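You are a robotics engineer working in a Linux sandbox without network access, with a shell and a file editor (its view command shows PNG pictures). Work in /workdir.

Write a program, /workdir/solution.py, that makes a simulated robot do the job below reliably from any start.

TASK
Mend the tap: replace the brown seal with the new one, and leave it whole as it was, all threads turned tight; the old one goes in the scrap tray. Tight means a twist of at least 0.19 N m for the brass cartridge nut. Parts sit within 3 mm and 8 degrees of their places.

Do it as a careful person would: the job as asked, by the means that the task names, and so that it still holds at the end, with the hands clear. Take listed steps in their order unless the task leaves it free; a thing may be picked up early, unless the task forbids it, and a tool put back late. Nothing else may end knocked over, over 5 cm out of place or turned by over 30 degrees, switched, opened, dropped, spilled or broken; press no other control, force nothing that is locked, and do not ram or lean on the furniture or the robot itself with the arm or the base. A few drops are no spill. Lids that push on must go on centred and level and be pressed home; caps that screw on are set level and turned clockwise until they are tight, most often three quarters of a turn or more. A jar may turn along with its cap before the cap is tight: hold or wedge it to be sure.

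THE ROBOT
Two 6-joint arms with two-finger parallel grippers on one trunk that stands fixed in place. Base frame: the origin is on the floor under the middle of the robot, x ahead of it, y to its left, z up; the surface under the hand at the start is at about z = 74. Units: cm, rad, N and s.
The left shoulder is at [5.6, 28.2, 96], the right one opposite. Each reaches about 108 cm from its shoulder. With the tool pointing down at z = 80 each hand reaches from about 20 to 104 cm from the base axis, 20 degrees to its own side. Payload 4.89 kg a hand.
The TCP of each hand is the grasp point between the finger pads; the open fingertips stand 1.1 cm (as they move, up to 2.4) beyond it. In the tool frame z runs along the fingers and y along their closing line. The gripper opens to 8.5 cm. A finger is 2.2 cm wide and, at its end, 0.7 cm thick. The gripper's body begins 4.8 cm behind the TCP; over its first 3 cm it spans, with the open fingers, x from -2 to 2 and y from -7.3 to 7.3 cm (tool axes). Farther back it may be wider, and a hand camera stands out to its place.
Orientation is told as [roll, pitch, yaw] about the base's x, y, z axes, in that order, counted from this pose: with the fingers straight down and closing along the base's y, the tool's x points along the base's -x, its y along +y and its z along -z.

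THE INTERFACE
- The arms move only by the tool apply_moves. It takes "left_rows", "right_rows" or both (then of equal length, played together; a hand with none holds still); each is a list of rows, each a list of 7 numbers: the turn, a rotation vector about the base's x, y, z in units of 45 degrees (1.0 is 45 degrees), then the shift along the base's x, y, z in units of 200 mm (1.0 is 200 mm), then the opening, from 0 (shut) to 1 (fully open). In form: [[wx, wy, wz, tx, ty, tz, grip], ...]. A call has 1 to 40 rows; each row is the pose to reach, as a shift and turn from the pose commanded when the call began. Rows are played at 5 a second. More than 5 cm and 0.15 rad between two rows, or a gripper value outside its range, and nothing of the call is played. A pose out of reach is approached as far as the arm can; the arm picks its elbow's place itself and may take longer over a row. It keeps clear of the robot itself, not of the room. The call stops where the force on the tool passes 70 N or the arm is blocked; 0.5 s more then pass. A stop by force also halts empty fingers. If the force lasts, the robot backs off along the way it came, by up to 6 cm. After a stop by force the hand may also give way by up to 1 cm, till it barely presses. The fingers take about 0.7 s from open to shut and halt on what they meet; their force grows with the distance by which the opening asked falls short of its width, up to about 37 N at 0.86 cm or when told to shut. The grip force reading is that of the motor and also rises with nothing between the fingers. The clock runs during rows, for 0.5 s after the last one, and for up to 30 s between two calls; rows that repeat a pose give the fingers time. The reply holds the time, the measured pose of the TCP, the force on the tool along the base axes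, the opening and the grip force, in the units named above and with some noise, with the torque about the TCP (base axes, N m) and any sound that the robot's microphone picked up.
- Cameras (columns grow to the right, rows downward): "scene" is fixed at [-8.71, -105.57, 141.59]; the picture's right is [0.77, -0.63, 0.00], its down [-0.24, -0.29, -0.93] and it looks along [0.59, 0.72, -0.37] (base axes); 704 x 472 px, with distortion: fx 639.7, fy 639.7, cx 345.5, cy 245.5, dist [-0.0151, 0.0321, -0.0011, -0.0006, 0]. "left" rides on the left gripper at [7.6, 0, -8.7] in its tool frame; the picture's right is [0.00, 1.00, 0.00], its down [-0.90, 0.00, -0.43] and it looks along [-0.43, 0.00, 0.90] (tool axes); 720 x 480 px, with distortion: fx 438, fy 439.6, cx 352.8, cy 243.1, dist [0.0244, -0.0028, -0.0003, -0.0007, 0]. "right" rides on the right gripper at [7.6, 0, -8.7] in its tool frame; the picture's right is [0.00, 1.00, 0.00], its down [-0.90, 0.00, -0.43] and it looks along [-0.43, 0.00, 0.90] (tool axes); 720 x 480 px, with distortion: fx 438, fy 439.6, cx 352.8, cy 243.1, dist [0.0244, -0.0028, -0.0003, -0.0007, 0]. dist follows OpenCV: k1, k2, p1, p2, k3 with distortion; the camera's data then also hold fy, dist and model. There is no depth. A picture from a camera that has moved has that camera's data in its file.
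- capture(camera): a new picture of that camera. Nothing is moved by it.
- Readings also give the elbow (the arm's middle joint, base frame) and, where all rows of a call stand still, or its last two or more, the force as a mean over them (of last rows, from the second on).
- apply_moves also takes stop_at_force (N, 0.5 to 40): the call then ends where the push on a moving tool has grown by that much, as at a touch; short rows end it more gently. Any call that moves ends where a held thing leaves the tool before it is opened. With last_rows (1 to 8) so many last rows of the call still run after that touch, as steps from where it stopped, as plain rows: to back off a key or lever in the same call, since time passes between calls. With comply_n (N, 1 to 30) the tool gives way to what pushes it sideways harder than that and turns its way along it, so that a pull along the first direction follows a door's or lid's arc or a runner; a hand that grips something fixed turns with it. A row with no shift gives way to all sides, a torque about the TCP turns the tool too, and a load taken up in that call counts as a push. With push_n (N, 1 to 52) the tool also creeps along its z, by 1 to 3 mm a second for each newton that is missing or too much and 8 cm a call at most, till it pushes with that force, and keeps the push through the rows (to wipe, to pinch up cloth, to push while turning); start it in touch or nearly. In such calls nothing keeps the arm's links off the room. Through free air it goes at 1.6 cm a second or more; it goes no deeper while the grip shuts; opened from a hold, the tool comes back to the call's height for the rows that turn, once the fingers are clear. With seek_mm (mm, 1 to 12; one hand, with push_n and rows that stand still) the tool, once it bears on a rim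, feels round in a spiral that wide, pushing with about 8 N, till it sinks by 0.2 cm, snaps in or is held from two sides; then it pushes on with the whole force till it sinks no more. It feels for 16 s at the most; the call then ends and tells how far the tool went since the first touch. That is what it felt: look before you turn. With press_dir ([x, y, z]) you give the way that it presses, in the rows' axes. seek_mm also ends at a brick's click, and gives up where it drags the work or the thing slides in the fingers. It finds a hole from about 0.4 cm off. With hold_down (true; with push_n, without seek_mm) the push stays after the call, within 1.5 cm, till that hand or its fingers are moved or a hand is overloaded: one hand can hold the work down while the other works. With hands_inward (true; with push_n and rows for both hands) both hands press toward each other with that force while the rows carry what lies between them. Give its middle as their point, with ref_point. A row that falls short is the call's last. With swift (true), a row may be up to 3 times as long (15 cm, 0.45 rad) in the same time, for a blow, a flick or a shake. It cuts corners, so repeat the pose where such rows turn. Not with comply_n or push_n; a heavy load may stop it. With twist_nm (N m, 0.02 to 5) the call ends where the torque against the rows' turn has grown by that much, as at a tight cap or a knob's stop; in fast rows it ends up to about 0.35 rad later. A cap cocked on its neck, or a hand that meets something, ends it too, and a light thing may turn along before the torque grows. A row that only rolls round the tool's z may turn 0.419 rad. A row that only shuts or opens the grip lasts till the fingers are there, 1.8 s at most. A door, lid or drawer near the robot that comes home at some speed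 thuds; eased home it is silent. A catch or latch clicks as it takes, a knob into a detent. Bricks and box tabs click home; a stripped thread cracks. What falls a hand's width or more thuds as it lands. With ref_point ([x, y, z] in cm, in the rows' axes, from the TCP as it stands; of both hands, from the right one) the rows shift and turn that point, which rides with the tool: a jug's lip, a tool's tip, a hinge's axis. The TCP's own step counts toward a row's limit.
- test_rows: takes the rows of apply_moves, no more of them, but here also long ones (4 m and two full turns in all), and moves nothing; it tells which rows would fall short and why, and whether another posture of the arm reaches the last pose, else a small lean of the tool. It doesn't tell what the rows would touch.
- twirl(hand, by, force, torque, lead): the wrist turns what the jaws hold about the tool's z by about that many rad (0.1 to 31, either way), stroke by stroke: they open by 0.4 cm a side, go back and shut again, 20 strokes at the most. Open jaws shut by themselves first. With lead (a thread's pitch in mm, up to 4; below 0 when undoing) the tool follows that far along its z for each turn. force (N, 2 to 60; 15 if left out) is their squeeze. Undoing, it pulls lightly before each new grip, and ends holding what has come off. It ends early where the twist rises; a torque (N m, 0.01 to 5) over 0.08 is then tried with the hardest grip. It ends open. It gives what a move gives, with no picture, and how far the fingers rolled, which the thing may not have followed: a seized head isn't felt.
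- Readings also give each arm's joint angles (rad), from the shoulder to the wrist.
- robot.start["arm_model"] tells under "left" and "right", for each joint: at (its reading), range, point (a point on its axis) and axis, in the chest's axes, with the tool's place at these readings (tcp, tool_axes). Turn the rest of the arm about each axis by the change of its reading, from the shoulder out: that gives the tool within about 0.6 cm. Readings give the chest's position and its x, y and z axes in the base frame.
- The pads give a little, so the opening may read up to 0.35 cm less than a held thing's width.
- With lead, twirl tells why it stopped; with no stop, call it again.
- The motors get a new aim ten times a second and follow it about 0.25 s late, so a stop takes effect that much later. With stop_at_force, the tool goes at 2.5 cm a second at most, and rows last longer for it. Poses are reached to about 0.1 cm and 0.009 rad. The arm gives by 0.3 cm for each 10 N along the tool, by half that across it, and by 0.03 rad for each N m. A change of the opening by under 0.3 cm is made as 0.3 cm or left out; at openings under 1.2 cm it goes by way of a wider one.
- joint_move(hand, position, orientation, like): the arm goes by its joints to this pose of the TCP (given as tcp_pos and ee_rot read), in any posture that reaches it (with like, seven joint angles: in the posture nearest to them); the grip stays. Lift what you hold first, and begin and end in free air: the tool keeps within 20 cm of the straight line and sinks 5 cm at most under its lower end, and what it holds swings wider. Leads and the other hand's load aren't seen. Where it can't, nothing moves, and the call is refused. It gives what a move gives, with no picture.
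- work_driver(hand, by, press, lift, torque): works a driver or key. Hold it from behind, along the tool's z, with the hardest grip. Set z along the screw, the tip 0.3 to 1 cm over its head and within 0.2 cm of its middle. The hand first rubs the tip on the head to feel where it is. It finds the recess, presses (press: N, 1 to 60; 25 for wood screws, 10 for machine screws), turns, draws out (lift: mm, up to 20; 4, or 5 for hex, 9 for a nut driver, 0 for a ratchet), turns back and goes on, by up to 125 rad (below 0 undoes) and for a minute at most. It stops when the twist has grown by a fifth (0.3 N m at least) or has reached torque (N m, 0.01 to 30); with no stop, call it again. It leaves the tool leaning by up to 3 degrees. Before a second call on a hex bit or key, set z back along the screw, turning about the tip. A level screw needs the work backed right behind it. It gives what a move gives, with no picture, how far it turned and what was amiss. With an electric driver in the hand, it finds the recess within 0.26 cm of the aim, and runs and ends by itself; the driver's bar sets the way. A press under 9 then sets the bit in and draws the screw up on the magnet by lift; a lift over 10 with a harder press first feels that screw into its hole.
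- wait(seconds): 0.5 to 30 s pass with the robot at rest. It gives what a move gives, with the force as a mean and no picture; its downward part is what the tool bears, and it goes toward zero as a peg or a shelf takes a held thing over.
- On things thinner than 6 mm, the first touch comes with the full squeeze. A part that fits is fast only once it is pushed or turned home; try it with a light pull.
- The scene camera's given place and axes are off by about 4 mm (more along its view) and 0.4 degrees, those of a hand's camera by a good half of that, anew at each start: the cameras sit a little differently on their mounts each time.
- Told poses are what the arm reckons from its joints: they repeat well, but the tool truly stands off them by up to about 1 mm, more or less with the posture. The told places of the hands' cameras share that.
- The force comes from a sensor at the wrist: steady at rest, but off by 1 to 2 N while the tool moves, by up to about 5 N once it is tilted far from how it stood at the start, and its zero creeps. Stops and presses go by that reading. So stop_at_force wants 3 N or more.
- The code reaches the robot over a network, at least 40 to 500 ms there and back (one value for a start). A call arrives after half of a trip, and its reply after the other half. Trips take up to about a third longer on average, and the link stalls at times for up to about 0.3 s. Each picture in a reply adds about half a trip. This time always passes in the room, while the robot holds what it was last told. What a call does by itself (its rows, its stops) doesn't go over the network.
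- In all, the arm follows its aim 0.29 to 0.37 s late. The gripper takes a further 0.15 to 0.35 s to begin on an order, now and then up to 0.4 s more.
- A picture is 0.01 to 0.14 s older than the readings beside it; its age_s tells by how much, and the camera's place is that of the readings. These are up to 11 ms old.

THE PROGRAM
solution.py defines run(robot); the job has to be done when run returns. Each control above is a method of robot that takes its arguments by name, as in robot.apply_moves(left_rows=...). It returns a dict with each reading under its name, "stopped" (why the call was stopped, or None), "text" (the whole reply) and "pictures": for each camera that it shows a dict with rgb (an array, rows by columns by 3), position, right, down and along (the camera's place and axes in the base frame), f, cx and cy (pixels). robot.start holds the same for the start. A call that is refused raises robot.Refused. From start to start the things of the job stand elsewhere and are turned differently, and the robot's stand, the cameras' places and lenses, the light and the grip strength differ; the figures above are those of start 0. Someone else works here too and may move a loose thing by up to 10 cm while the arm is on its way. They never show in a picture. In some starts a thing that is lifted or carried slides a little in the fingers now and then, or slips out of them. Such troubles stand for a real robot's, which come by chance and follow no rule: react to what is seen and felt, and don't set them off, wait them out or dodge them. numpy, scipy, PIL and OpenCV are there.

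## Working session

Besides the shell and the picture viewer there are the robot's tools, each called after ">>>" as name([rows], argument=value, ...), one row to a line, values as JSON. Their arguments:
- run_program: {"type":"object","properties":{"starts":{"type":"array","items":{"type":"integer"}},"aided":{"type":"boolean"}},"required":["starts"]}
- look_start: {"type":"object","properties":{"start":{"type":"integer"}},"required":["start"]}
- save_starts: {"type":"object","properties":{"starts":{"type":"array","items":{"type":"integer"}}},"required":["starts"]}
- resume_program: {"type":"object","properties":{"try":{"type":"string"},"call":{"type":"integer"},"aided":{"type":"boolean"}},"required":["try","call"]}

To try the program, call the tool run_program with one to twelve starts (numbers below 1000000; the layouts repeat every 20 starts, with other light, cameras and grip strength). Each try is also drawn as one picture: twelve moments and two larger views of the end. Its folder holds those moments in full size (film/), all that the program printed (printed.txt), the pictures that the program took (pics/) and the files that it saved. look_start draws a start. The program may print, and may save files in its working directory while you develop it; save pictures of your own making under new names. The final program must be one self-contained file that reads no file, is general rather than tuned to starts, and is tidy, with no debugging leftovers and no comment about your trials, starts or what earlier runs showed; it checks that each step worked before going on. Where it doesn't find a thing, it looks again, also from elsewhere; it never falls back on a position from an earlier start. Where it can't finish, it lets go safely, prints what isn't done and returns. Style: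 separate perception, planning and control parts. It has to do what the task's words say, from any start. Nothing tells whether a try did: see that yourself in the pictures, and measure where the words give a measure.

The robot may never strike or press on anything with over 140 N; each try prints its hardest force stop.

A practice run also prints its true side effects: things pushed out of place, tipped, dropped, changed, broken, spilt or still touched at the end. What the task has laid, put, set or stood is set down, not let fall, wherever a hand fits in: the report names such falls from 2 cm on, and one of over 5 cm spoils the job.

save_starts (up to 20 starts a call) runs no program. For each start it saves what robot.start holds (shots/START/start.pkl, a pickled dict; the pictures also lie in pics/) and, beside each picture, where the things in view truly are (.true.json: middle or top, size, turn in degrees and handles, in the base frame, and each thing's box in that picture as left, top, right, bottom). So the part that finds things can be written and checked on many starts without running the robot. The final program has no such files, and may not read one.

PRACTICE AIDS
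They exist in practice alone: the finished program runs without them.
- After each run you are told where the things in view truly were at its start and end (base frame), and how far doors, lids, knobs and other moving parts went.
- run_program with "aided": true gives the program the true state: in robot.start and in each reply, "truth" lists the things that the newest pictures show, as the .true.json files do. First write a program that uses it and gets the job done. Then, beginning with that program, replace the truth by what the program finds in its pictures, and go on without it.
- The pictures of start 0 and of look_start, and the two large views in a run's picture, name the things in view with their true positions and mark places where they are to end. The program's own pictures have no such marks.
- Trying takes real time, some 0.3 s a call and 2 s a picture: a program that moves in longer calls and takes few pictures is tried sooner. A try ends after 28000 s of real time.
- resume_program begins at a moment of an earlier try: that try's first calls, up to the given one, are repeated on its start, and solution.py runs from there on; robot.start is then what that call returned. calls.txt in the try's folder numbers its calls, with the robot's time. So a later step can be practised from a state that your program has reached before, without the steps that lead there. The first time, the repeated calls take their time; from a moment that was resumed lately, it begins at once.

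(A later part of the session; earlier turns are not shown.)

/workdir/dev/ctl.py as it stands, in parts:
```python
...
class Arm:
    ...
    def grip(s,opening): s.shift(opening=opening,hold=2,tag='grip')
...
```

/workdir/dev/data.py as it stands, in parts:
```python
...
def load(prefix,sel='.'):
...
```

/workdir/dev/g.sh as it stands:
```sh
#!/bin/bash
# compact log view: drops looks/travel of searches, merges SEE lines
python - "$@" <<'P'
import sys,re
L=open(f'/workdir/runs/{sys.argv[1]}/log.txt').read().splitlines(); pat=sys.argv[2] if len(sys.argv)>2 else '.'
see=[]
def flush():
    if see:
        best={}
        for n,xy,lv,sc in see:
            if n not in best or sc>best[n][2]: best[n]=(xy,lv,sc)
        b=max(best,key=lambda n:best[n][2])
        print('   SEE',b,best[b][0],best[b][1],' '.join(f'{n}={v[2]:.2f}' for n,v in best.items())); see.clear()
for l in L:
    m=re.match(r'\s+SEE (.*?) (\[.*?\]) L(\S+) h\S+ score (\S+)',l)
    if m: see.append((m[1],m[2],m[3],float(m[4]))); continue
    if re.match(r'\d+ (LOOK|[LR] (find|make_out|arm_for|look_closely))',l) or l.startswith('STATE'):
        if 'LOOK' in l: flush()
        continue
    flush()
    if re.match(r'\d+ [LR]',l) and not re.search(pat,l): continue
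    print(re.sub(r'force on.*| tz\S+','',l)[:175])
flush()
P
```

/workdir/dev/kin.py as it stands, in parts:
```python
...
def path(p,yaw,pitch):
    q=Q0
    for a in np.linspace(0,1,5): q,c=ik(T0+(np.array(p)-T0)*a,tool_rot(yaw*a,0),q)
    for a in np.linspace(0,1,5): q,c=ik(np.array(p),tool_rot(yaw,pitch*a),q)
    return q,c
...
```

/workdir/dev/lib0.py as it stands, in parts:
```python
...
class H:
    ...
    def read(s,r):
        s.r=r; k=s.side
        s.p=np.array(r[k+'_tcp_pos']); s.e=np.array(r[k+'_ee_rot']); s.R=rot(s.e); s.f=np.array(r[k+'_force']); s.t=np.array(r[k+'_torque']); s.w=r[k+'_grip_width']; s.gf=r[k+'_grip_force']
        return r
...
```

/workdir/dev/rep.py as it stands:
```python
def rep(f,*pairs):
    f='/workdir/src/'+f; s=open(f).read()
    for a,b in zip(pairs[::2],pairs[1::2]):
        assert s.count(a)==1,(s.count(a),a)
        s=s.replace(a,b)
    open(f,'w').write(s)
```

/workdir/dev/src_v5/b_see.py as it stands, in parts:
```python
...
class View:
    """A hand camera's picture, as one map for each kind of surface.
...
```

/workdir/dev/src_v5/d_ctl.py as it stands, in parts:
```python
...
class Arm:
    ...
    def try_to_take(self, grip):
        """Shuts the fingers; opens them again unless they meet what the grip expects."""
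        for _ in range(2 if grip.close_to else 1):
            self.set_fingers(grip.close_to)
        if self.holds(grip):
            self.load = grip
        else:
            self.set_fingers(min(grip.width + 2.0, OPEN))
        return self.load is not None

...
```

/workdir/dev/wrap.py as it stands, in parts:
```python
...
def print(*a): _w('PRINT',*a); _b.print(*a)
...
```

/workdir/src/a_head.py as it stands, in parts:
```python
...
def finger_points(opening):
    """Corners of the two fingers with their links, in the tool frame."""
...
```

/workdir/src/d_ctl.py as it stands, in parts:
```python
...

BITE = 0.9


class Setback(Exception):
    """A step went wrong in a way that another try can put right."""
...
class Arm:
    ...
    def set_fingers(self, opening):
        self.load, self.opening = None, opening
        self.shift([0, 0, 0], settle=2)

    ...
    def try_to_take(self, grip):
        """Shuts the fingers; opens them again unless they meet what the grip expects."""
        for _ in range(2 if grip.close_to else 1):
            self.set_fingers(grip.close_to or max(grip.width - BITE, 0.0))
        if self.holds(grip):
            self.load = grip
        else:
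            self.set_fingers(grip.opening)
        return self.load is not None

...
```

>>> run_program(starts=[9,10,1635,14,2,0,147,149,151,142,15,11], aided=true)

```text
start 9: the program ran to its end; ended at 129 s after 63 calls; force stops 0; side effects: none; picture: runs/062_start9/film.png
truly, at the start (base frame, cm): new seal middle [66.4, -29.7, 75.7], turned -87.0 degrees; chrome spout middle [60.0, 2.6, 81.0], turned -140.0 degrees; white bearing ring middle [63.0, -1.0, 83.2], turned -90.0 degrees; chrome dome middle [63.0, -1.0, 85.4], turned -90.0 degrees; tap lever middle [59.7, -1.0, 88.7], turned -90.0 degrees; brown seal middle [63.0, -1.0, 79.0], turned -90.0 degrees; scrap tray top [66.0, 29.0, 74.4], turned -90.0 degrees; tap leaflet middle [82.7, -25.7, 87.3], turned -93.0 degrees; seal rest middle [66.4, -29.7, 74.7], turned -87.0 degrees; scrap tray middle [66.0, 29.0, 75.2], turned -90.0 degrees; flow meter middle [56.2, 55.9, 79.3], turned -90.0 degrees; brass air vent middle [62.6, 55.9, 79.1], turned -90.0 degrees
truly, at the end (base frame, cm): new seal middle [66.4, -29.7, 75.7], turned -87.0 degrees; chrome spout middle [60.0, 2.6, 81.0], turned -140.0 degrees; white bearing ring middle [63.0, -1.0, 83.2], turned -90.0 degrees; chrome dome middle [63.0, -1.0, 85.4], turned -90.0 degrees; blue cartridge middle [63.0, -1.0, 86.0], turned -90.0 degrees; tap lever middle [44.6, -12.9, 75.3], turned -121.0 degrees; brown seal middle [63.0, -1.0, 79.0], turned -90.0 degrees; scrap tray top [66.0, 29.0, 74.4], turned -90.0 degrees; flow meter middle [56.2, 55.9, 79.3], turned -90.0 degrees; flow meter middle [56.2, 62.5, 79.3], turned -90.0 degrees; brass air vent middle [62.6, 55.9, 79.1], turned -90.0 degrees; brass air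 vent middle [62.6, 62.5, 79.1], turned -90.0 degrees; seal rest middle [66.4, -29.7, 74.7], turned -87.0 degrees; parts block middle [62.5, 62.5, 75.3], turned -90.0 degrees; dial thermometer middle [69.2, 58.5, 77.8], turned -90.0 degrees
BITE 5 no slip
BITE 0.9 Trying again to x: it slipped out of the fingers [38.9 -4.2 93.8] [ 32.5 -21.7  75.3] 0
BITE 0.4 Trying again to x: it slipped out of the fingers [36.9 -9.  95. ] [ 47.4 -14.6  75.3] 180

start 10: the program ran to its end; ended at 135 s after 69 calls; force stops 0; side effects: none; picture: runs/062_start10/film.png
truly, at the start (base frame, cm): new seal middle [53.3, -14.1, 75.7], turned -93.0 degrees; chrome spout middle [60.0, 7.6, 81.0], turned -140.0 degrees; white bearing ring middle [63.0, 4.0, 83.2], turned -90.0 degrees; chrome dome middle [63.0, 4.0, 85.4], turned -90.0 degrees; tap lever middle [59.7, 4.0, 88.7], turned -90.0 degrees; brown seal middle [63.0, 4.0, 79.0], turned -90.0 degrees; scrap tray top [66.0, 34.0, 74.4], turned -90.0 degrees; seal rest middle [53.3, -14.1, 74.7], turned -93.0 degrees
truly, at the end (base frame, cm): new seal middle [53.3, -14.1, 75.7], turned -93.0 degrees; chrome spout middle [60.0, 7.6, 81.0], turned -140.0 degrees; white bearing ring middle [63.0, 4.0, 83.2], turned -90.0 degrees; chrome dome middle [63.0, 4.0, 85.4], turned -90.0 degrees; blue cartridge middle [63.0, 4.0, 86.0], turned -90.0 degrees; tap lever middle [55.6, -4.6, 75.3], turned -96.0 degrees; brown seal middle [63.0, 4.0, 79.0], turned -90.0 degrees; scrap tray top [66.0, 34.0, 74.4], turned -90.0 degrees; seal rest middle [53.3, -14.1, 74.7], turned -93.0 degrees; tap leaflet middle [83.9, -10.1, 87.3], turned -107.0 degrees; flow meter middle [56.2, 60.9, 79.3], turned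 -90.0 degrees; flow meter middle [56.2, 67.5, 79.3], turned -90.0 degrees; brass air vent middle [62.6, 60.9, 79.1], turned -90.0 degrees; flow meter middle [56.2, 74.1, 79.3], turned -90.0 degrees; brass air vent middle [62.6, 67.5, 79.1], turned -90.0 degrees; flow meter middle [62.6, 74.1, 79.3], turned -90.0 degrees
BITE 5 no slip
BITE 0.9 Trying again to x: it slipped out of the fingers [47.5 -4.  95. ] [42.  -4.  75.3] 0
BITE 0.4 Trying again to x: it slipped out of the fingers [50.9 -4.  95.1] [58.9 -4.9 75.3] 180

start 1635: the program ran to its end; ended at 199 s after 91 calls; force stops 0; side effects: none; picture: runs/062_start1635/film.png
truly, at the start (base frame, cm): new seal middle [60.5, -25.1, 75.7], turned -90.0 degrees; chrome spout middle [70.0, -2.4, 81.0], turned -140.0 degrees; white bearing ring middle [73.0, -5.9, 83.2], turned -90.0 degrees; chrome dome middle [73.0, -6.0, 85.4], turned -90.0 degrees; tap lever middle [69.7, -6.0, 88.7], turned -90.0 degrees; brown seal middle [73.0, -6.0, 79.0], turned -90.0 degrees; scrap tray top [76.0, 24.0, 74.4], turned -90.0 degrees; seal rest middle [60.5, -25.1, 74.7], turned -90.0 degrees; scrap tray middle [76.0, 24.0, 75.2], turned -90.0 degrees
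truly, at the end (base frame, cm): new seal middle [60.5, -25.1, 75.7], turned -90.0 degrees; chrome spout middle [70.0, -2.4, 81.0], turned -140.0 degrees; white bearing ring middle [73.0, -5.9, 83.2], turned -90.0 degrees; chrome dome middle [73.0, -6.0, 85.4], turned -90.0 degrees; blue cartridge middle [73.0, -6.0, 86.0], turned -90.0 degrees; tap lever middle [56.3, 1.5, 75.7], turned 134.0 degrees; brown seal middle [73.0, -6.0, 79.0], turned -90.0 degrees; scrap tray top [76.0, 24.0, 74.4], turned -90.0 degrees; seal rest middle [60.5, -25.1, 74.7], turned -90.0 degrees; flow meter middle [66.2, 50.9, 79.3], turned -90.0 degrees
BITE 5 no slip
BITE 0.9 no slip
BITE 0.4 Trying again to x: it slipped out of the fingers [ 51.1 -13.9  95. ] [53.9 -0.8 75.7] 90

start 14: the program ran to its end; ended at 41 s after 21 calls; force stops 0; side effects: none; picture: runs/062_start14/film.png
truly, at the start (base frame, cm): new seal middle [55.7, -25.5, 75.7], turned -76.0 degrees; chrome spout middle [65.0, -2.4, 81.0], turned -140.0 degrees; white bearing ring middle [68.0, -6.0, 83.2], turned -90.0 degrees; chrome dome middle [68.0, -6.0, 85.4], turned -90.0 degrees; tap lever middle [64.7, -6.0, 88.7], turned -90.0 degrees; brown seal middle [68.0, -6.0, 79.0], turned -90.0 degrees; scrap tray top [71.0, 24.0, 74.4], turned -90.0 degrees; scrap tray middle [71.0, 24.0, 75.2], turned -90.0 degrees; seal rest middle [55.7, -25.5, 74.7], turned -76.0 degrees
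truly, at the end (base frame, cm): new seal middle [55.7, -25.5, 75.7], turned -76.0 degrees; chrome spout middle [65.0, -2.4, 81.0], turned -140.0 degrees; white bearing ring middle [68.0, -6.0, 83.2], turned -90.0 degrees; chrome dome middle [68.0, -6.0, 85.4], turned -90.0 degrees; blue cartridge middle [68.0, -6.0, 86.0], turned -90.0 degrees; tap lever middle [35.2, 6.8, 75.3], turned 139.0 degrees; brown seal middle [68.0, -6.0, 79.0], turned -90.0 degrees; scrap tray top [71.0, 24.0, 74.4], turned -90.0 degrees; seal rest middle [55.7, -25.5, 74.7], turned -76.0 degrees; flow meter middle [61.2, 57.5, 79.3], turned -90.0 degrees; flow meter middle [61.2, 50.9, 79.3], turned -90.0 degrees; flow meter middle [61.2, 64.1, 79.3], turned -90.0 degrees; brass air vent middle [67.6, 57.5, 79.1], turned -90.0 degrees; brass air vent middle [67.6, 50.9, 79.1], turned -90.0 degrees; flow meter middle [67.6, 64.1, 79.3], turned -90.0 degrees
BITE 0.4 Trying again to x: it slipped out of the fingers [ 42.1 -14.   95. ] [33.   4.3 75.3] 180

start 2: the program ran to its end; ended at 195 s after 82 calls; force stops 0; side effects: none; picture: runs/062_start2/film.png
truly, at the start (base frame, cm): new seal middle [58.6, -19.0, 75.7], turned -89.0 degrees; chrome spout middle [65.0, 2.6, 81.0], turned -140.0 degrees; white bearing ring middle [68.0, -1.0, 83.2], turned -90.0 degrees; chrome dome middle [68.0, -1.0, 85.4], turned -90.0 degrees; tap lever middle [64.7, -1.0, 88.7], turned -90.0 degrees; brown seal middle [68.0, -1.0, 79.0], turned -90.0 degrees; scrap tray top [71.0, 29.0, 74.4], turned -90.0 degrees; seal rest middle [58.6, -19.0, 74.7], turned -89.0 degrees
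truly, at the end (base frame, cm): new seal middle [58.7, -19.9, 75.7], turned -90.0 degrees; chrome spout middle [65.0, 2.6, 81.0], turned -140.0 degrees; white bearing ring middle [68.0, -1.0, 83.2], turned -90.0 degrees; chrome dome middle [68.0, -1.0, 85.4], turned -90.0 degrees; blue cartridge middle [68.0, -1.0, 86.0], turned -90.0 degrees; tap lever middle [40.6, -3.9, 75.3], turned -90.0 degrees; brown seal middle [68.0, -1.0, 79.0], turned -90.0 degrees; scrap tray top [71.0, 29.0, 74.4], turned -90.0 degrees; seal rest middle [58.6, -19.0, 74.7], turned -89.0 degrees; flow meter middle [61.2, 55.9, 79.3], turned -90.0 degrees; flow meter middle [61.2, 62.5, 79.3], turned -90.0 degrees; flow meter middle [61.2, 69.1, 79.3], turned -90.0 degrees; brass air vent middle [67.6, 55.9, 79.1], turned -90.0 degrees; scrap tray middle [71.0, 29.0, 75.2], turned -90.0 degrees; brass air vent middle [67.6, 62.5, 79.1], turned -90.0 degrees
BITE 0.4 Trying again to x: it slipped out of the fingers [48.4 -7.  95. ] [ 67.  -18.7  75.4] 2
BITE 5 no slip
BITE 0.9 no slip

start 0: the program ran to its end; ended at 64 s after 32 calls; force stops 0; side effects: none; picture: runs/062_start0/film.png
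truly, at the start (base frame, cm): new seal middle [73.6, -24.3, 75.7], turned -114.0 degrees; chrome spout middle [65.0, 7.6, 81.0], turned -140.0 degrees; white bearing ring middle [68.0, 4.0, 83.2], turned -90.0 degrees; chrome dome middle [68.0, 4.0, 85.4], turned -90.0 degrees; tap lever middle [64.7, 4.0, 88.7], turned -90.0 degrees; brown seal middle [68.0, 4.0, 79.0], turned -90.0 degrees; scrap tray top [71.0, 34.0, 74.4], turned -90.0 degrees; scrap tray middle [71.0, 34.0, 75.2], turned -90.0 degrees; seal rest middle [73.6, -24.3, 74.7], turned -114.0 degrees
truly, at the end (base frame, cm): new seal middle [73.6, -24.3, 75.7], turned -114.0 degrees; chrome spout middle [65.0, 7.6, 81.0], turned -140.0 degrees; white bearing ring middle [68.0, 4.0, 83.2], turned -90.0 degrees; chrome dome middle [68.0, 4.0, 85.4], turned -90.0 degrees; blue cartridge middle [68.0, 4.0, 86.0], turned -90.0 degrees; tap lever middle [52.0, 13.2, 75.3], turned 25.0 degrees; brown seal middle [68.0, 4.0, 79.0], turned -90.0 degrees; scrap tray top [71.0, 34.0, 74.4], turned -90.0 degrees; seal rest middle [73.6, -24.3, 74.7], turned -114.0 degrees; flow meter middle [61.2, 60.9, 79.3], turned -90.0 degrees; flow meter middle [61.2, 67.5, 79.3], turned -90.0 degrees; brass air vent middle [67.6, 60.9, 79.1], turned -90.0 degrees; flow meter middle [61.2, 74.1, 79.3], turned -90.0 degrees; brass air vent middle [67.6, 67.5, 79.1], turned -90.0 degrees
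BITE 5 Trying again to x: it slipped out of the fingers [53.4 -4.1 95. ] [50.6 16.2 75.3] 180

start 147: the program ran to its end; ended at 57 s after 29 calls; force stops 0; side effects: none; picture: runs/062_start147/film.png
truly, at the start (base frame, cm): new seal middle [61.0, -12.2, 75.7], turned -58.0 degrees; chrome spout middle [65.0, 12.6, 81.0], turned -140.0 degrees; white bearing ring middle [68.0, 9.0, 83.2], turned -90.0 degrees; chrome dome middle [68.0, 9.0, 85.4], turned -90.0 degrees; tap lever middle [64.7, 9.0, 88.7], turned -90.0 degrees; brown seal middle [68.0, 9.0, 79.0], turned -90.0 degrees; scrap tray top [71.0, 39.0, 74.4], turned -90.0 degrees; scrap tray middle [71.0, 39.0, 75.2], turned -90.0 degrees; flow meter middle [61.2, 65.9, 79.3], turned -90.0 degrees; brass air vent middle [67.6, 65.9, 79.1], turned -90.0 degrees; seal rest middle [61.0, -12.2, 74.7], turned -58.0 degrees
truly, at the end (base frame, cm): new seal middle [61.0, -12.2, 75.7], turned -58.0 degrees; chrome spout middle [65.0, 12.6, 81.0], turned -140.0 degrees; white bearing ring middle [68.0, 9.0, 83.2], turned -90.0 degrees; chrome dome middle [68.0, 9.0, 85.4], turned -90.0 degrees; blue cartridge middle [68.0, 9.0, 86.0], turned -90.0 degrees; tap lever middle [46.2, -2.1, 75.3], turned 79.0 degrees; brown seal middle [68.0, 9.0, 79.0], turned -90.0 degrees; scrap tray top [71.0, 39.0, 74.4], turned -90.0 degrees; seal rest middle [61.0, -12.2, 74.7], turned -58.0 degrees; flow meter middle [61.2, 65.9, 79.3], turned -90.0 degrees; flow meter middle [61.2, 72.5, 79.3], turned -90.0 degrees; brass air vent middle [67.6, 65.9, 79.1], turned -90.0 degrees
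BITE 5 Trying again to x: it slipped out of the fingers [45.4  1.  95. ] [43.  -1.5 75.3] 180

start 149: the program ran to its end; ended at 196 s after 95 calls; force stops 0; side effects: none; picture: runs/062_start149/film.png
truly, at the start (base frame, cm): new seal middle [66.4, -29.7, 75.7], turned -87.0 degrees; chrome spout middle [60.0, 2.6, 81.0], turned -140.0 degrees; white bearing ring middle [63.0, -1.0, 83.2], turned -90.0 degrees; chrome dome middle [63.0, -1.0, 85.4], turned -90.0 degrees; tap lever middle [59.7, -1.0, 88.7], turned -90.0 degrees; brown seal middle [63.0, -1.0, 79.0], turned -90.0 degrees; scrap tray top [66.0, 29.0, 74.4], turned -90.0 degrees; scrap tray middle [66.0, 29.0, 75.2], turned -90.0 degrees
truly, at the end (base frame, cm): new seal middle [66.4, -29.7, 75.7], turned -87.0 degrees; chrome spout middle [60.0, 2.6, 81.0], turned -140.0 degrees; white bearing ring middle [63.0, -1.0, 83.2], turned -90.0 degrees; chrome dome middle [63.0, -1.0, 85.4], turned -90.0 degrees; blue cartridge middle [63.0, -1.0, 86.0], turned -90.0 degrees; tap lever middle [39.7, -21.5, 75.3], turned -11.0 degrees; brown seal middle [63.0, -1.0, 79.0], turned -90.0 degrees; scrap tray top [66.0, 29.0, 74.4], turned -90.0 degrees; flow meter middle [56.2, 55.9, 79.3], turned -90.0 degrees; flow meter middle [56.2, 62.5, 79.3], turned -90.0 degrees; brass air vent middle [62.6, 55.9, 79.1], turned -90.0 degrees; brass air vent middle [62.6, 62.5, 79.1], turned -90.0 degrees; seal rest middle [66.4, -29.7, 74.7], turned -87.0 degrees; parts block middle [62.5, 62.5, 75.3], turned -90.0 degrees; dial thermometer middle [69.2, 58.5, 77.8], turned -90.0 degrees
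BITE 0.9 no slip
BITE 0.4 no slip
BITE 0.4 Trying again to x: it slipped out of the fingers [39.1 -3.9 83.9] [34.1 -2.8 75.3] 0
BITE 5 Trying again to x: it slipped out of the fingers [37.  -8.9 95. ] [ 40.3 -18.3  75.3] 0

start 151: the program ran to its end; ended at 104 s after 49 calls; force stops 0; side effects: none; picture: runs/062_start151/film.png
truly, at the start (base frame, cm): new seal middle [57.6, -28.1, 75.7], turned -73.0 degrees; chrome spout middle [60.0, 2.6, 81.0], turned -140.0 degrees; white bearing ring middle [63.0, -1.0, 83.2], turned -90.0 degrees; chrome dome middle [63.0, -1.0, 85.4], turned -90.0 degrees; tap lever middle [59.7, -1.0, 88.7], turned -90.0 degrees; brown seal middle [63.0, -1.0, 79.0], turned -90.0 degrees; scrap tray top [66.0, 29.0, 74.4], turned -90.0 degrees; seal rest middle [57.6, -28.1, 74.7], turned -73.0 degrees; tap leaflet middle [86.4, -17.6, 87.3], turned -92.0 degrees; scrap tray middle [66.0, 29.0, 75.2], turned -90.0 degrees
truly, at the end (base frame, cm): new seal middle [57.6, -28.1, 75.7], turned -73.0 degrees; chrome spout middle [60.0, 2.6, 81.0], turned -140.0 degrees; white bearing ring middle [63.0, -1.0, 83.2], turned -90.0 degrees; chrome dome middle [63.0, -1.0, 85.4], turned -90.0 degrees; blue cartridge middle [63.0, -1.0, 86.0], turned -90.0 degrees; tap lever middle [51.2, -13.1, 75.3], turned -89.0 degrees; brown seal middle [63.0, -1.0, 79.0], turned -90.0 degrees; scrap tray top [66.0, 29.0, 74.4], turned -90.0 degrees; seal rest middle [57.6, -28.1, 74.7], turned -73.0 degrees; flow meter middle [56.2, 55.9, 79.3], turned -90.0 degrees; flow meter middle [56.2, 62.5, 79.3], turned -90.0 degrees; flow meter middle [56.2, 69.1, 79.3], turned -90.0 degrees; brass air vent middle [62.6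, 55.9, 79.1], turned -90.0 degrees; brass air vent middle [62.6, 62.5, 79.1], turned -90.0 degrees; flow meter middle [62.6, 69.1, 79.3], turned -90.0 degrees; parts block middle [62.5, 62.5, 75.3], turned -90.0 degrees
BITE 5 Trying again to x: it slipped out of the fingers [37.1 -9.1 95. ] [41.8 -7.9 75.3] 0
BITE 0.9 Trying again to x: it slipped out of the fingers [41.8 -7.8 86.5] [42.1 -8.  75.3] 0
BITE 0.4 Trying again to x: it slipped out of the fingers [37.  -9.1 95. ] [ 54.5 -13.   75.3] 180

start 142: the program ran to its end; ended at 137 s after 59 calls; force stops 0; side effects: none; picture: runs/062_start142/film.png
truly, at the start (base frame, cm): new seal middle [58.6, -19.0, 75.7], turned -89.0 degrees; chrome spout middle [65.0, 2.6, 81.0], turned -140.0 degrees; white bearing ring middle [68.0, -1.0, 83.2], turned -90.0 degrees; chrome dome middle [68.0, -1.0, 85.4], turned -90.0 degrees; tap lever middle [64.7, -1.0, 88.7], turned -90.0 degrees; brown seal middle [68.0, -1.0, 79.0], turned -90.0 degrees; scrap tray top [71.0, 29.0, 74.4], turned -90.0 degrees; scrap tray middle [71.0, 29.0, 75.2], turned -90.0 degrees; seal rest middle [58.6, -19.0, 74.7], turned -89.0 degrees
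truly, at the end (base frame, cm): new seal middle [58.6, -19.0, 75.7], turned -89.0 degrees; chrome spout middle [65.0, 2.6, 81.0], turned -140.0 degrees; white bearing ring middle [68.0, -1.0, 83.2], turned -90.0 degrees; chrome dome middle [68.0, -1.0, 85.4], turned -90.0 degrees; blue cartridge middle [68.0, -1.0, 86.0], turned -90.0 degrees; tap lever middle [41.0, -3.9, 75.3], turned -92.0 degrees; brown seal middle [68.0, -1.0, 79.0], turned -90.0 degrees; scrap tray top [71.0, 29.0, 74.4], turned -90.0 degrees; seal rest middle [58.6, -19.0, 74.7], turned -89.0 degrees; brass air vent middle [67.6, 55.9, 79.1], turned -90.0 degrees; scrap tray middle [71.0, 29.0, 75.2], turned -90.0 degrees; brass air vent middle [67.6, 62.5, 79.1], turned -90.0 degrees
BITE 0.4 Trying again to x: it slipped out of the fingers [53.4 -9.  95. ] [54.9 11.8 75.3] 0
BITE 5 Trying again to x: it slipped out of the fingers [54.9 11.8 86.6] [54.8 11.5 75.3] 0
BITE 0.9 no slip

start 15: the program ran to its end; ended at 76 s after 34 calls; force stops 0; side effects: none; picture: runs/062_start15/film.png
truly, at the start (base frame, cm): new seal middle [60.5, -25.1, 75.7], turned -90.0 degrees; chrome spout middle [70.0, -2.4, 81.0], turned -140.0 degrees; white bearing ring middle [73.0, -5.9, 83.2], turned -90.0 degrees; chrome dome middle [73.0, -6.0, 85.4], turned -90.0 degrees; tap lever middle [69.7, -6.0, 88.7], turned -90.0 degrees; brown seal middle [73.0, -6.0, 79.0], turned -90.0 degrees; scrap tray top [76.0, 24.0, 74.4], turned -90.0 degrees; seal rest middle [60.5, -25.1, 74.7], turned -90.0 degrees
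truly, at the end (base frame, cm): new seal middle [60.5, -25.3, 75.7], turned -90.0 degrees; chrome spout middle [70.0, -2.4, 81.0], turned -140.0 degrees; white bearing ring middle [73.0, -5.9, 83.2], turned -90.0 degrees; chrome dome middle [73.0, -6.0, 85.4], turned -90.0 degrees; blue cartridge middle [73.0, -6.0, 86.0], turned -90.0 degrees; tap lever middle [54.6, -30.0, 75.3], turned 36.0 degrees; brown seal middle [73.0, -6.0, 79.0], turned -90.0 degrees; scrap tray top [76.0, 24.0, 74.4], turned -90.0 degrees; seal rest middle [60.6, -25.2, 74.7], turned -90.0 degrees; tap leaflet middle [100.9, -19.9, 87.3], turned -88.0 degrees; flow meter middle [66.2, 57.5, 79.3], turned -90.0 degrees; flow meter middle [66.2, 50.9, 79.3], turned -90.0 degrees; flow meter middle [66.2, 64.1, 79.3], turned -90.0 degrees
BITE 0.4 Trying again to x: it slipped out of the fingers [ 61.2 -13.9  95. ] [ 52.7 -27.3  75.3] 180

start 11: the program ran to its end; ended at 215 s after 106 calls; force stops 0; side effects: none; picture: runs/062_start11/film.png
truly, at the start (base frame, cm): new seal middle [57.6, -28.2, 75.7], turned -73.0 degrees; chrome spout middle [60.0, 2.6, 81.0], turned -140.0 degrees; white bearing ring middle [63.0, -1.0, 83.2], turned -90.0 degrees; chrome dome middle [63.0, -1.0, 85.4], turned -90.0 degrees; tap lever middle [59.7, -1.0, 88.7], turned -90.0 degrees; brown seal middle [63.0, -1.0, 79.0], turned -90.0 degrees; scrap tray top [66.0, 29.0, 74.4], turned -90.0 degrees; scrap tray middle [66.0, 29.0, 75.2], turned -90.0 degrees; seal rest middle [57.6, -28.2, 74.7], turned -73.0 degrees; brass air vent middle [62.6, 55.9, 79.1], turned -90.0 degrees; flow meter middle [56.2, 55.9, 79.3], turned -90.0 degrees; dial thermometer middle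 [69.2, 58.5, 77.8], turned -90.0 degrees
truly, at the end (base frame, cm): new seal middle [57.6, -28.2, 75.7], turned -73.0 degrees; chrome spout middle [60.0, 2.6, 81.0], turned -140.0 degrees; white bearing ring middle [63.0, -1.0, 83.2], turned -90.0 degrees; chrome dome middle [63.0, -1.0, 85.4], turned -90.0 degrees; blue cartridge middle [63.0, -1.0, 86.0], turned -90.0 degrees; tap lever middle [35.8, -3.9, 75.3], turned -91.0 degrees; brown seal middle [63.0, -1.0, 79.0], turned -90.0 degrees; scrap tray top [66.0, 29.0, 74.4], turned -90.0 degrees; seal rest middle [57.6, -28.2, 74.7], turned -73.0 degrees; flow meter middle [56.2, 55.9, 79.3], turned -90.0 degrees; brass air vent middle [62.6, 55.9, 79.1], turned -90.0 degrees; scrap tray middle [66.0, 29.0, 75.2], turned -90.0 degrees; parts block middle [62.5, 62.5, 75.3], turned -90.0 degrees; dial thermometer middle [69.2, 58.5, 77.8], turned -90.0 degrees
BITE 0.4 no slip
BITE 5 no slip
BITE 0.9 no slip
```

```bash
cd /workdir && cat > /tmp/e.py <<'E'
import sys,re; sys.path.insert(0,'dev')
from rep import rep
rep('d_ctl.py','self.set_fingers(grip.close_to or max(grip.width - BITE, 0.0))','self.set_fingers(grip.close_to)','BITE = 0.9\n\n\n','')
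E
python /tmp/e.py; dev/g.sh 060_start149 'pick_anyhow|reach_for|carry|lay_down|pick_new' | sed -n '/STEP fit the new/,/STEP put back the spout/p' | grep -v 'seal rest' | cut -c1-165 | sed -n '4,42p'; echo; grep -n -B4 -A2 'passed\|70 N' runs/060_start142/log.txt | cut -c1-230 | head -20
```

```text
153 R pick_new_seal 351.1 p[66.48, -30.66, 95.02] e[-0.0, 0.9, -1.54] f[-0.3, 3.4, 0.4] a7.0 w7.0 g0.0 [66.4, -29.7, 75.7] T0 Y-177 in[-14.56, 0.01, 12.73]  
154 R pick_new_seal 353.5 p[66.41, -30.62, 81.47] e[-0.0, 0.9, -1.54] f[0.0, 3.9, 1.1] a7.0 w7.0 g0.1 [66.4, -29.7, 75.7] T0 Y-177 in[-3.96, 0.04, 4.3]  
155 R pick_new_seal 356.9 p[66.42, -30.62, 76.93] e[-0.0, 0.9, -1.54] f[-0.5, 3.8, 0.9] a7.0 w7.0 g0.1 [66.4, -29.7, 75.7] T0 Y-177 in[-0.39, 0.02, 1.48]  
156 R pick_new_seal 358.9 p[66.43, -30.63, 76.97] e[-0.0, 0.9, -1.54] f[-0.4, 3.8, 2.4] a3.2 w3.32 g3.5 [66.5, -29.6, 75.7] T0 Y-178 in[-0.36, 0.11, 1.59]  
157 R pick_new_seal 360.4 p[66.42, -30.63, 76.97] e[-0.0, 0.9, -1.54] f[-0.6, 3.7, 2.3] a3.2 w3.32 g3.5 [66.5, -29.6, 75.7] T0 Y-178 in[-0.36, 0.12, 1.59]  
158 R pick_new_seal 362.4 p[66.46, -30.63, 78.41] e[-0.0, 0.9, -1.54] f[-0.6, 3.3, -0.2] a3.2 w3.32 g3.3 [66.5, -29.6, 77.2] T0 Y-178 in[-0.31, 0.08, 1.56]  
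PRINT [drop] [63.0, -5.0, 95.0]
PRINT Trying again to fit the new seal: it slipped out of the fingers.
   SEE new seal [70.71, -23.69] 75.4 new seal=0.76
   SEE new seal [71.35, -23.75] 74.0 new seal=0.57
171 R reach_for 387.6 p[70.71, -23.7, 94.96] e[0.0, 0.0, -0.0] f[-0.2, 0.6, -0.1] a8.5 w8.48 g0.0 [71.0, -23.7, 75.2] T20 Y134 in[-0.33, 0.0, 19.76]  
172 R reach_for 389.4 p[71.38, -23.74, 95.0] e[0.0, 0.0, 0.46] f[-0.4, 0.7, -0.2] a7.3 w7.28 g0.0 [71.0, -23.7, 75.2] T20 Y134 in[0.28, 0.17, 19.8]  
173 R reach_for 392.0 p[71.31, -23.76, 80.64] e[0.0, 0.0, 0.46] f[-0.2, 0.6, 0.1] a7.3 w7.28 g0.0 [71.0, -23.7, 75.2] T20 Y134 in[0.24, 0.18, 5.44]  
174 R reach_for 394.3 p[71.33, -23.76, 77.98] e[0.0, 0.0, 0.46] f[-0.5, 0.9, -0.5] a7.3 w7.28 g0.1 [71.1, -23.7, 75.1] T17 Y134 in[0.17, 0.15, 2.88] SR 8  
175 R pick_anyhow 396.3 p[71.32, -23.75, 78.0] e[0.0, 0.0, 0.46] f[-0.6, 1.1, 0.0] a3.2 w3.16 g0.1 [70.8, -23.3, 74.8] T11 Y134 in[0.26, 0.63, 3.2]  
176 R pick_anyhow 397.7 p[71.32, -23.75, 78.0] e[0.0, 0.0, 0.46] f[-0.7, 1.0, -0.4] a3.2 w3.16 g0.0 [70.8, -23.3, 74.8] T11 Y134 in[0.26, 0.63, 3.2]  
177 R pick_anyhow 399.7 p[71.32, -23.75, 78.0] e[0.0, 0.0, 0.46] f[-0.4, 0.8, -0.4] a7.3 w7.28 g0.0 [70.8, -23.3, 74.8] T11 Y134 in[0.26, 0.63, 3.2]  
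PRINT Trying again to fit the new seal: the fingers did not find it.
   SEE new seal [70.32, -23.44] 75.4 new seal=0.83
   SEE new seal [71.01, -23.39] 74.0 new seal=0.81
188 R reach_for 416.3 p[70.27, -23.44, 94.99] e[0.0, -0.0, 0.0] f[0.1, 1.2, -0.8] a8.5 w8.53 g0.1 [70.8, -23.3, 74.8] T11 Y134 in[-0.49, 0.14, 20.19]  
189 R reach_for 418.4 p[70.98, -23.37, 94.99] e[0.0, 0.0, 0.57] f[0.0, 0.6, -0.3] a7.3 w7.32 g0.0 [70.8, -23.3, 74.8] T11 Y134 in[0.11, 0.12, 20.19]  
190 R reach_for 421.0 p[71.05, -23.36, 80.65] e[0.0, 0.0, 0.57] f[-0.4, 0.5, 0.4] a7.3 w7.32 g0.1 [70.8, -23.3, 74.8] T11 Y134 in[0.18, 0.17, 5.85]  
191 R reach_for 423.4 p[71.02, -23.38, 77.57] e[-0.0, -0.0, 0.57] f[-1.3, 1.9, -0.1] a7.3 w7.32 g0.0 [70.8, -23.4, 74.7] T7 Y134 in[0.2, 0.12, 2.87] SR 9  
192 R pick_anyhow 425.5 p[71.02, -23.39, 77.58] e[-0.0, -0.0, 0.58] f[-0.4, 1.3, -0.4] a3.2 w3.21 g0.1 [70.8, -23.4, 74.7] T7 Y134 in[0.2, 0.13, 2.88]  
193 R pick_anyhow 426.9 p[71.02, -23.39, 77.58] e[-0.0, -0.0, 0.58] f[-0.4, 1.4, -0.6] a3.2 w3.21 g0.1 [70.8, -23.4, 74.7] T7 Y134 in[0.2, 0.13, 2.88]  
194 R pick_anyhow 428.9 p[71.01, -23.39, 77.58] e[-0.0, -0.0, 0.58] f[-0.9, 1.5, -0.4] a7.3 w7.36 g0.1 [70.8, -23.4, 74.7] T7 Y134 in[0.19, 0.12, 2.88]  
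PRINT Trying again to fit the new seal: the fingers did not find it.
   SEE new seal [70.27, -23.48] 75.4 new seal=0.81
   SEE new seal [70.97, -23.42] 74.0 new seal=0.98
   SEE new seal [70.97, -23.4] 74.0 new seal=0.98
207 R reach_for 447.6 p[70.98, -23.43, 94.98] e[0.0, -0.0, 0.01] f[-0.1, 1.1, -0.8] a8.5 w8.53 g0.1 [70.8, -23.4, 74.7] T7 Y134 in[0.22, -0.03, 20.28]  
208 R reach_for 449.6 p[70.98, -23.43, 94.98] e[0.0, -0.0, 0.62] f[-0.2, 0.9, 0.1] a7.3 w7.32 g0.0 [70.8, -23.4, 74.7] T7 Y134 in[0.17, 0.03, 20.28]  
209 R reach_for 452.2 p[71.04, -23.44, 80.63] e[0.0, -0.0, 0.62] f[0.1, 1.6, -0.3] a7.3 w7.32 g0.0 [70.8, -23.4, 74.7] T7 Y134 in[0.18, 0.14, 5.93]  
210 R reach_for 454.7 p[70.97, -23.42, 77.57] e[0.0, -0.0, 0.62] f[-0.9, 1.2, 0.2] a7.3 w7.32 g0.0 [70.8, -23.4, 74.7] T7 Y134 in[0.13, 0.11, 2.87] SR 9  
211 R pick_anyhow 456.7 p[70.99, -23.43, 77.57] e[0.0, -0.0, 0.63] f[-0.2, 0.9, 0.3] a3.2 w3.21 g0.0 [70.8, -23.4, 74.7] T7 Y134 in[0.14, 0.12, 2.87]  
212 R pick_anyhow 458.1 p[70.99, -23.43, 77.57] e[0.0, -0.0, 0.63] f[0.0, 1.0, 0.4] a3.2 w3.21 g0.0 [70.8, -23.4, 74.7] T7 Y134 in[0.14, 0.12, 2.87]  
213 R pick_anyhow 460.4 p[70.98, -23.43, 77.57] e[0.0, -0.0, 0.63] f[-0.7, 1.2, 0.3] a7.3 w7.32 g0.0 [70.8, -23.4, 74.7] T7 Y134 in[0.13, 0.12, 2.87]  
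PRINT Trying again to fit the new seal: the fingers did not find it.

385-302 R reach_for 705.7 p[62.39, -19.59, 95.06] e[0.0, 0.0, -0.0] f[0.7, -0.1, 0.7] tz0.02 a8.5 w8.51 g0.2 [61.6, -19.7, 75.3] T160 Y156 in[0.79, -0.11, 19.76]  
386-303 R reach_for 707.8 p[62.32, -19.69, 95.05] e[-0.0, 0.0, -0.52] f[0.1, 0.7, 0.3] tz0.02 a7.3 w7.33 g0.1 [61.6, -19.7, 75.3] T160 Y156 in[0.62, -0.35, 19.75]  
387-304 R reach_for 710.6 p[62.27, -19.66, 80.63] e[-0.0, 0.0, -0.52] f[0.8, 1.3, 1.0] tz0.02 a7.3 w7.33 g0.0 [61.6, -19.7, 75.3] T160 Y156 in[0.56, -0.36, 5.33]  
388-305 R reach_for 713.6 p[62.27, -19.67, 76.14] e[-0.0, 0.0, -0.52] f[0.5, 0.9, 1.4] tz0.04 a7.3 w7.33 g0.1 [61.6, -19.7, 75.3] T160 Y156 in[0.57, -0.36, 0.84]  
389:306 R pick_anyhow 715.2 p[62.37, -19.62, 76.97] e[-0.0, 0.0, -0.52] f[0.2, 0.4, 0.6] tz0.01 a3.2 w2.66 g14.1 [62.1, -19.5, 75.5] T162 Y158 in[0.29, -0.03, 1.47] SR 1  force on the tool passed its limit at 70 N ( 
390-307 R pick_anyhow 717.6 p[62.44, -19.67, 76.83] e[-0.0, -0.0, -0.52] f[0.1, 0.2, 0.8] tz0.01 a3.2 w4.85 g40.7 [62.2, -19.6, 75.3] T162 Y157 in[0.25, -0.06, 1.53]  
391-308 R lay_down 720.1 p[62.43, -19.68, 94.92] e[-0.0, -0.0, -0.52] f[-0.5, 0.3, 0.4] tz0.01 a3.2 w3.18 g4.3 [62.2, -19.6, 93.0] T162 Y157 in[0.25, -0.04, 1.92]  
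```

```bash
cd /workdir && cat > dev/bk.py <<'E'
import sys,glob,os,pickle,re,random
from PIL import Image, ImageDraw
exec(''.join(open(f'/workdir/src/{f}').read() for f in ('a_head.py','b_see.py','c_plan.py')))
def items(pres,pat):
    out=[]
    for pre in pres:
      for d in sorted(glob.glob(f'/workdir/runs/{pre}*')):
        if not os.path.exists(d+'/log.pkl'): continue
        fs=[f for f in sorted(glob.glob(d+'/pics/*.png'),key=lambda f:int(os.path.basename(f).split('_')[0])) if not os.path.basename(f).startswith('000')]
        L=pickle.load(open(d+'/log.pkl','rb')); fs=fs[-len(L):]
        out+=[(d,f,l) for f,l in zip(fs,L) if re.search(pat,l['tag'])]
    return out
def view(f,l,hidden=()):
    pic=dict(l['pic'],rgb=np.array(Image.open(f).convert('RGB')))
    return View(pic,[*hidden,*[l['pos']+g@l['rot'].T for g in finger_points(l['width'])]])
if __name__=='__main__':
    I=items(['057','059','060'],r' find$'); random.seed(int(sys.argv[1]))
    byrun={}
    for i in I: byrun.setdefault(i[0],[]).append(i)
    S=[random.choice(v) for v in byrun.values()]; random.shuffle(S); S=S[:24]
    W=Image.new('RGB',(320*4,214*6))
    for k,(d,f,l) in enumerate(S):
        v=view(f,l); free=v.free.astype(np.float32)
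        g=(v.maps['grey']>0.2)*free
        m=cv2.blur(g,(121,121))>0.55*cv2.blur(free,(121,121))
        im=v.camera['rgb'].copy(); im[m]=im[m]*0.6+np.array([0,100,0]); im[v.free==0]//=2
        im=Image.fromarray(im).rotate(180).resize((320,214)); ImageDraw.Draw(im).text((2,2),os.path.basename(d),fill=(255,255,0)); W.paste(im,(k%4*320,k//4*214))
    W.save('/workdir/pics/a.png'); print(len(I),len(byrun))
E
python dev/bk.py 1
```

```text
673 25
```

View /workdir/pics/a.png

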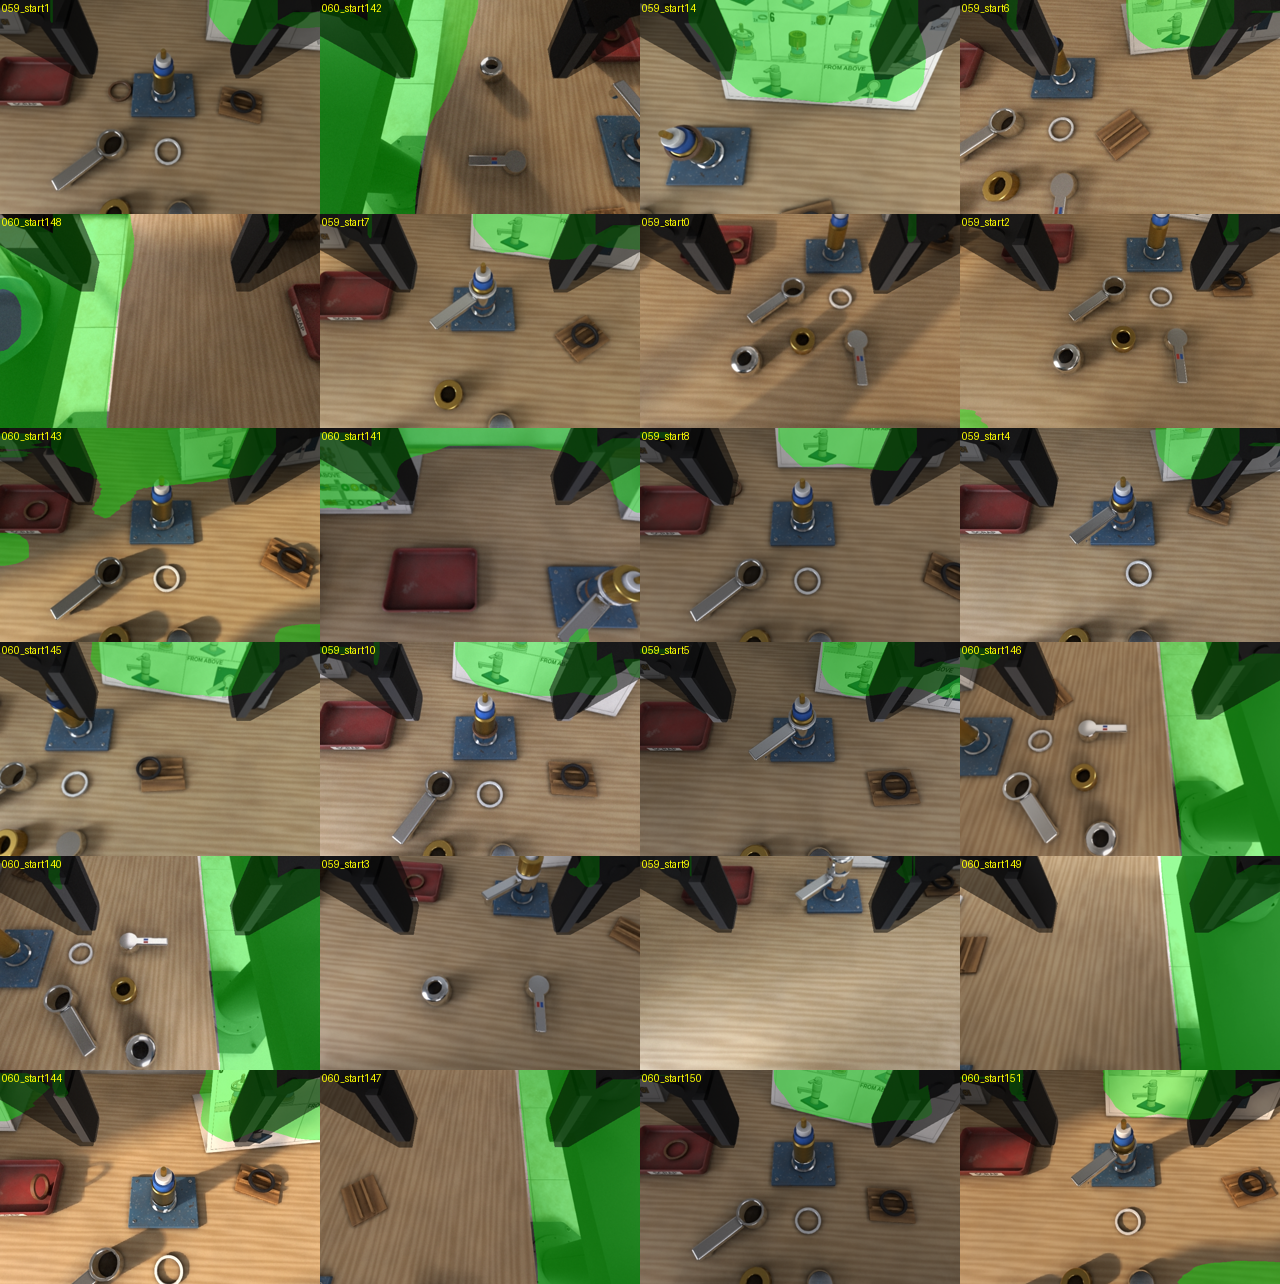

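```bash
cd /workdir && python - <<'E'
import glob,re,os,numpy as np
T=[];F=[]
for d in sorted(glob.glob('runs/05[0-9]*')+glob.glob('runs/060*')):
    if not os.path.exists(d+'/log.txt'): continue
    L=open(d+'/log.txt').read().splitlines(); i=0
    while i<len(L):
        if 'SEE J-' in L[i]:
            G=[]
            while i<len(L) and 'SEE J-' in L[i]: G.append(L[i]); i+=1
            best=None; truth=None
            for l in G:
                m=re.match(r'\s+SEE J-(\S+) \[(.*?), (.*?)\] L(\S+) h\S+ score (\S+)(?: err\[(.*?), (.*?)\] \S+ T(\d+) z(\S+))?',l)
                s=float(m[5]); adj=s-(0.2 if '@90' in m[1] else 0)
                if best is None or adj>best[0]: best=(adj,s,m[1],np.array([float(m[2]),float(m[3])]),m[4])
                if m[6]: truth=(np.array([float(m[2])-float(m[6]),float(m[3])-float(m[7])]),int(m[8]),float(m[9]))
            if truth is None: continue
            e=np.linalg.norm(best[3]-truth[0]); r=(os.path.basename(d)[:14],best[2],round(best[1],2),round(float(e),1),truth[1],truth[2],best[3].round().tolist())
            (T if (e<4.5 and truth[2]<79.5) else F).append(r)
        else: i+=1
print(len(T),len(F)); print('true, lowest:'); [print(' ',t) for t in sorted(T,key=lambda r:r[2])[:14]]
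print('false, highest:'); seen=set()
for t in sorted(F,key=lambda r:-r[2]):
    k=(t[0],t[1],round(t[6][0]/4),round(t[6][1]/4))
    if k not in seen and t[2]>0.3: seen.add(k); print(' ',t)
E
```

```text
91 125
true, lowest:
  ('051_start13', 'lever@180', 0.2, 0.3, 11, 76.2, [63.0, -10.0])
  ('052_start13', 'dome@90', 0.39, 0.5, 90, 76.8, [43.0, 6.0])
  ('052_start13', 'dome@90', 0.4, 0.6, 90, 76.8, [43.0, 6.0])
  ('058_start16', 'nut', 0.44, 0.2, 0, 75.5, [39.0, 2.0])
  ('058_start16', 'nut', 0.47, 0.2, 0, 75.5, [39.0, 2.0])
  ('058_start14', 'nut', 0.48, 0.2, 0, 75.5, [54.0, 8.0])
  ('055_start221', 'nut', 0.52, 0.3, 0, 75.5, [44.0, 2.0])
  ('055_start221', 'nut', 0.54, 0.3, 0, 75.5, [44.0, 2.0])
  ('055_start221', 'nut', 0.55, 0.2, 0, 75.5, [44.0, 2.0])
  ('055_start221', 'nut', 0.56, 0.3, 0, 75.5, [44.0, 2.0])
  ('052_start13', 'dome@180', 0.57, 0.1, 180, 75.8, [29.0, 11.0])
  ('055_start221', 'nut', 0.57, 0.3, 0, 75.5, [44.0, 2.0])
  ('055_start221', 'nut', 0.59, 0.2, 0, 75.5, [44.0, 2.0])
  ('058_start14', 'nut@90', 0.59, 0.3, 0, 75.5, [44.0, 2.0])
false, highest:
  ('057_start1635', 'lever@180', 0.86, 6.6, 180, 75.3, [49.0, -9.0])
  ('059_start0', 'lever@180', 0.86, 6.8, 180, 75.3, [63.0, 17.0])
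  ('052_start13', 'lever@90', 0.84, 4.6, 90, 75.7, [36.0, -5.0])
  ('053_start13', 'lever@90', 0.84, 4.6, 90, 75.7, [36.0, -5.0])
  ('051_start13', 'lever@90', 0.83, 4.6, 90, 75.7, [36.0, -5.0])
  ('055_start221', 'lever@180', 0.82, 6.6, 180, 75.3, [44.0, -9.0])
  ('057_start1635', 'spout@180', 0.82, 9.0, 178, 75.7, [61.0, 4.0])
  ('059_start4', 'lever@180', 0.82, 6.7, 180, 75.3, [44.0, -9.0])
  ('059_start3', 'lever@180', 0.81, 6.7, 180, 75.3, [48.0, -3.0])
  ('059_start0', 'lever@180', 0.79, 6.7, 180, 75.3, [49.0, -3.0])
  ('054_start625', 'lever@180', 0.77, 6.6, 180, 75.3, [44.0, -9.0])
  ('054_start625', 'lever@90', 0.76, 4.7, 90, 75.7, [30.0, -3.0])
  ('059_start4', 'lever@90', 0.73, 4.6, 90, 75.7, [50.0, -14.0])
  ('056_start1029', 'spout@180', 0.68, 9.0, 178, 75.7, [51.0, 9.0])
  ('053_start13', 'spout@90', 0.66, 6.8, 90, 76.1, [54.0, 11.0])
  ('059_start14', 'spout@180', 0.65, 9.2, 177, 76.1, [53.0, 4.0])
  ('054_start625', 'spout@90', 0.64, 6.6, 90, 76.1, [53.0, 6.0])
  ('055_start221', 'spout@180', 0.64, 9.2, 178, 75.7, [56.0, 4.0])
  ('052_start13', 'dome@90', 0.38, 51.1, 90, 76.8, [84.0, -9.0])
```

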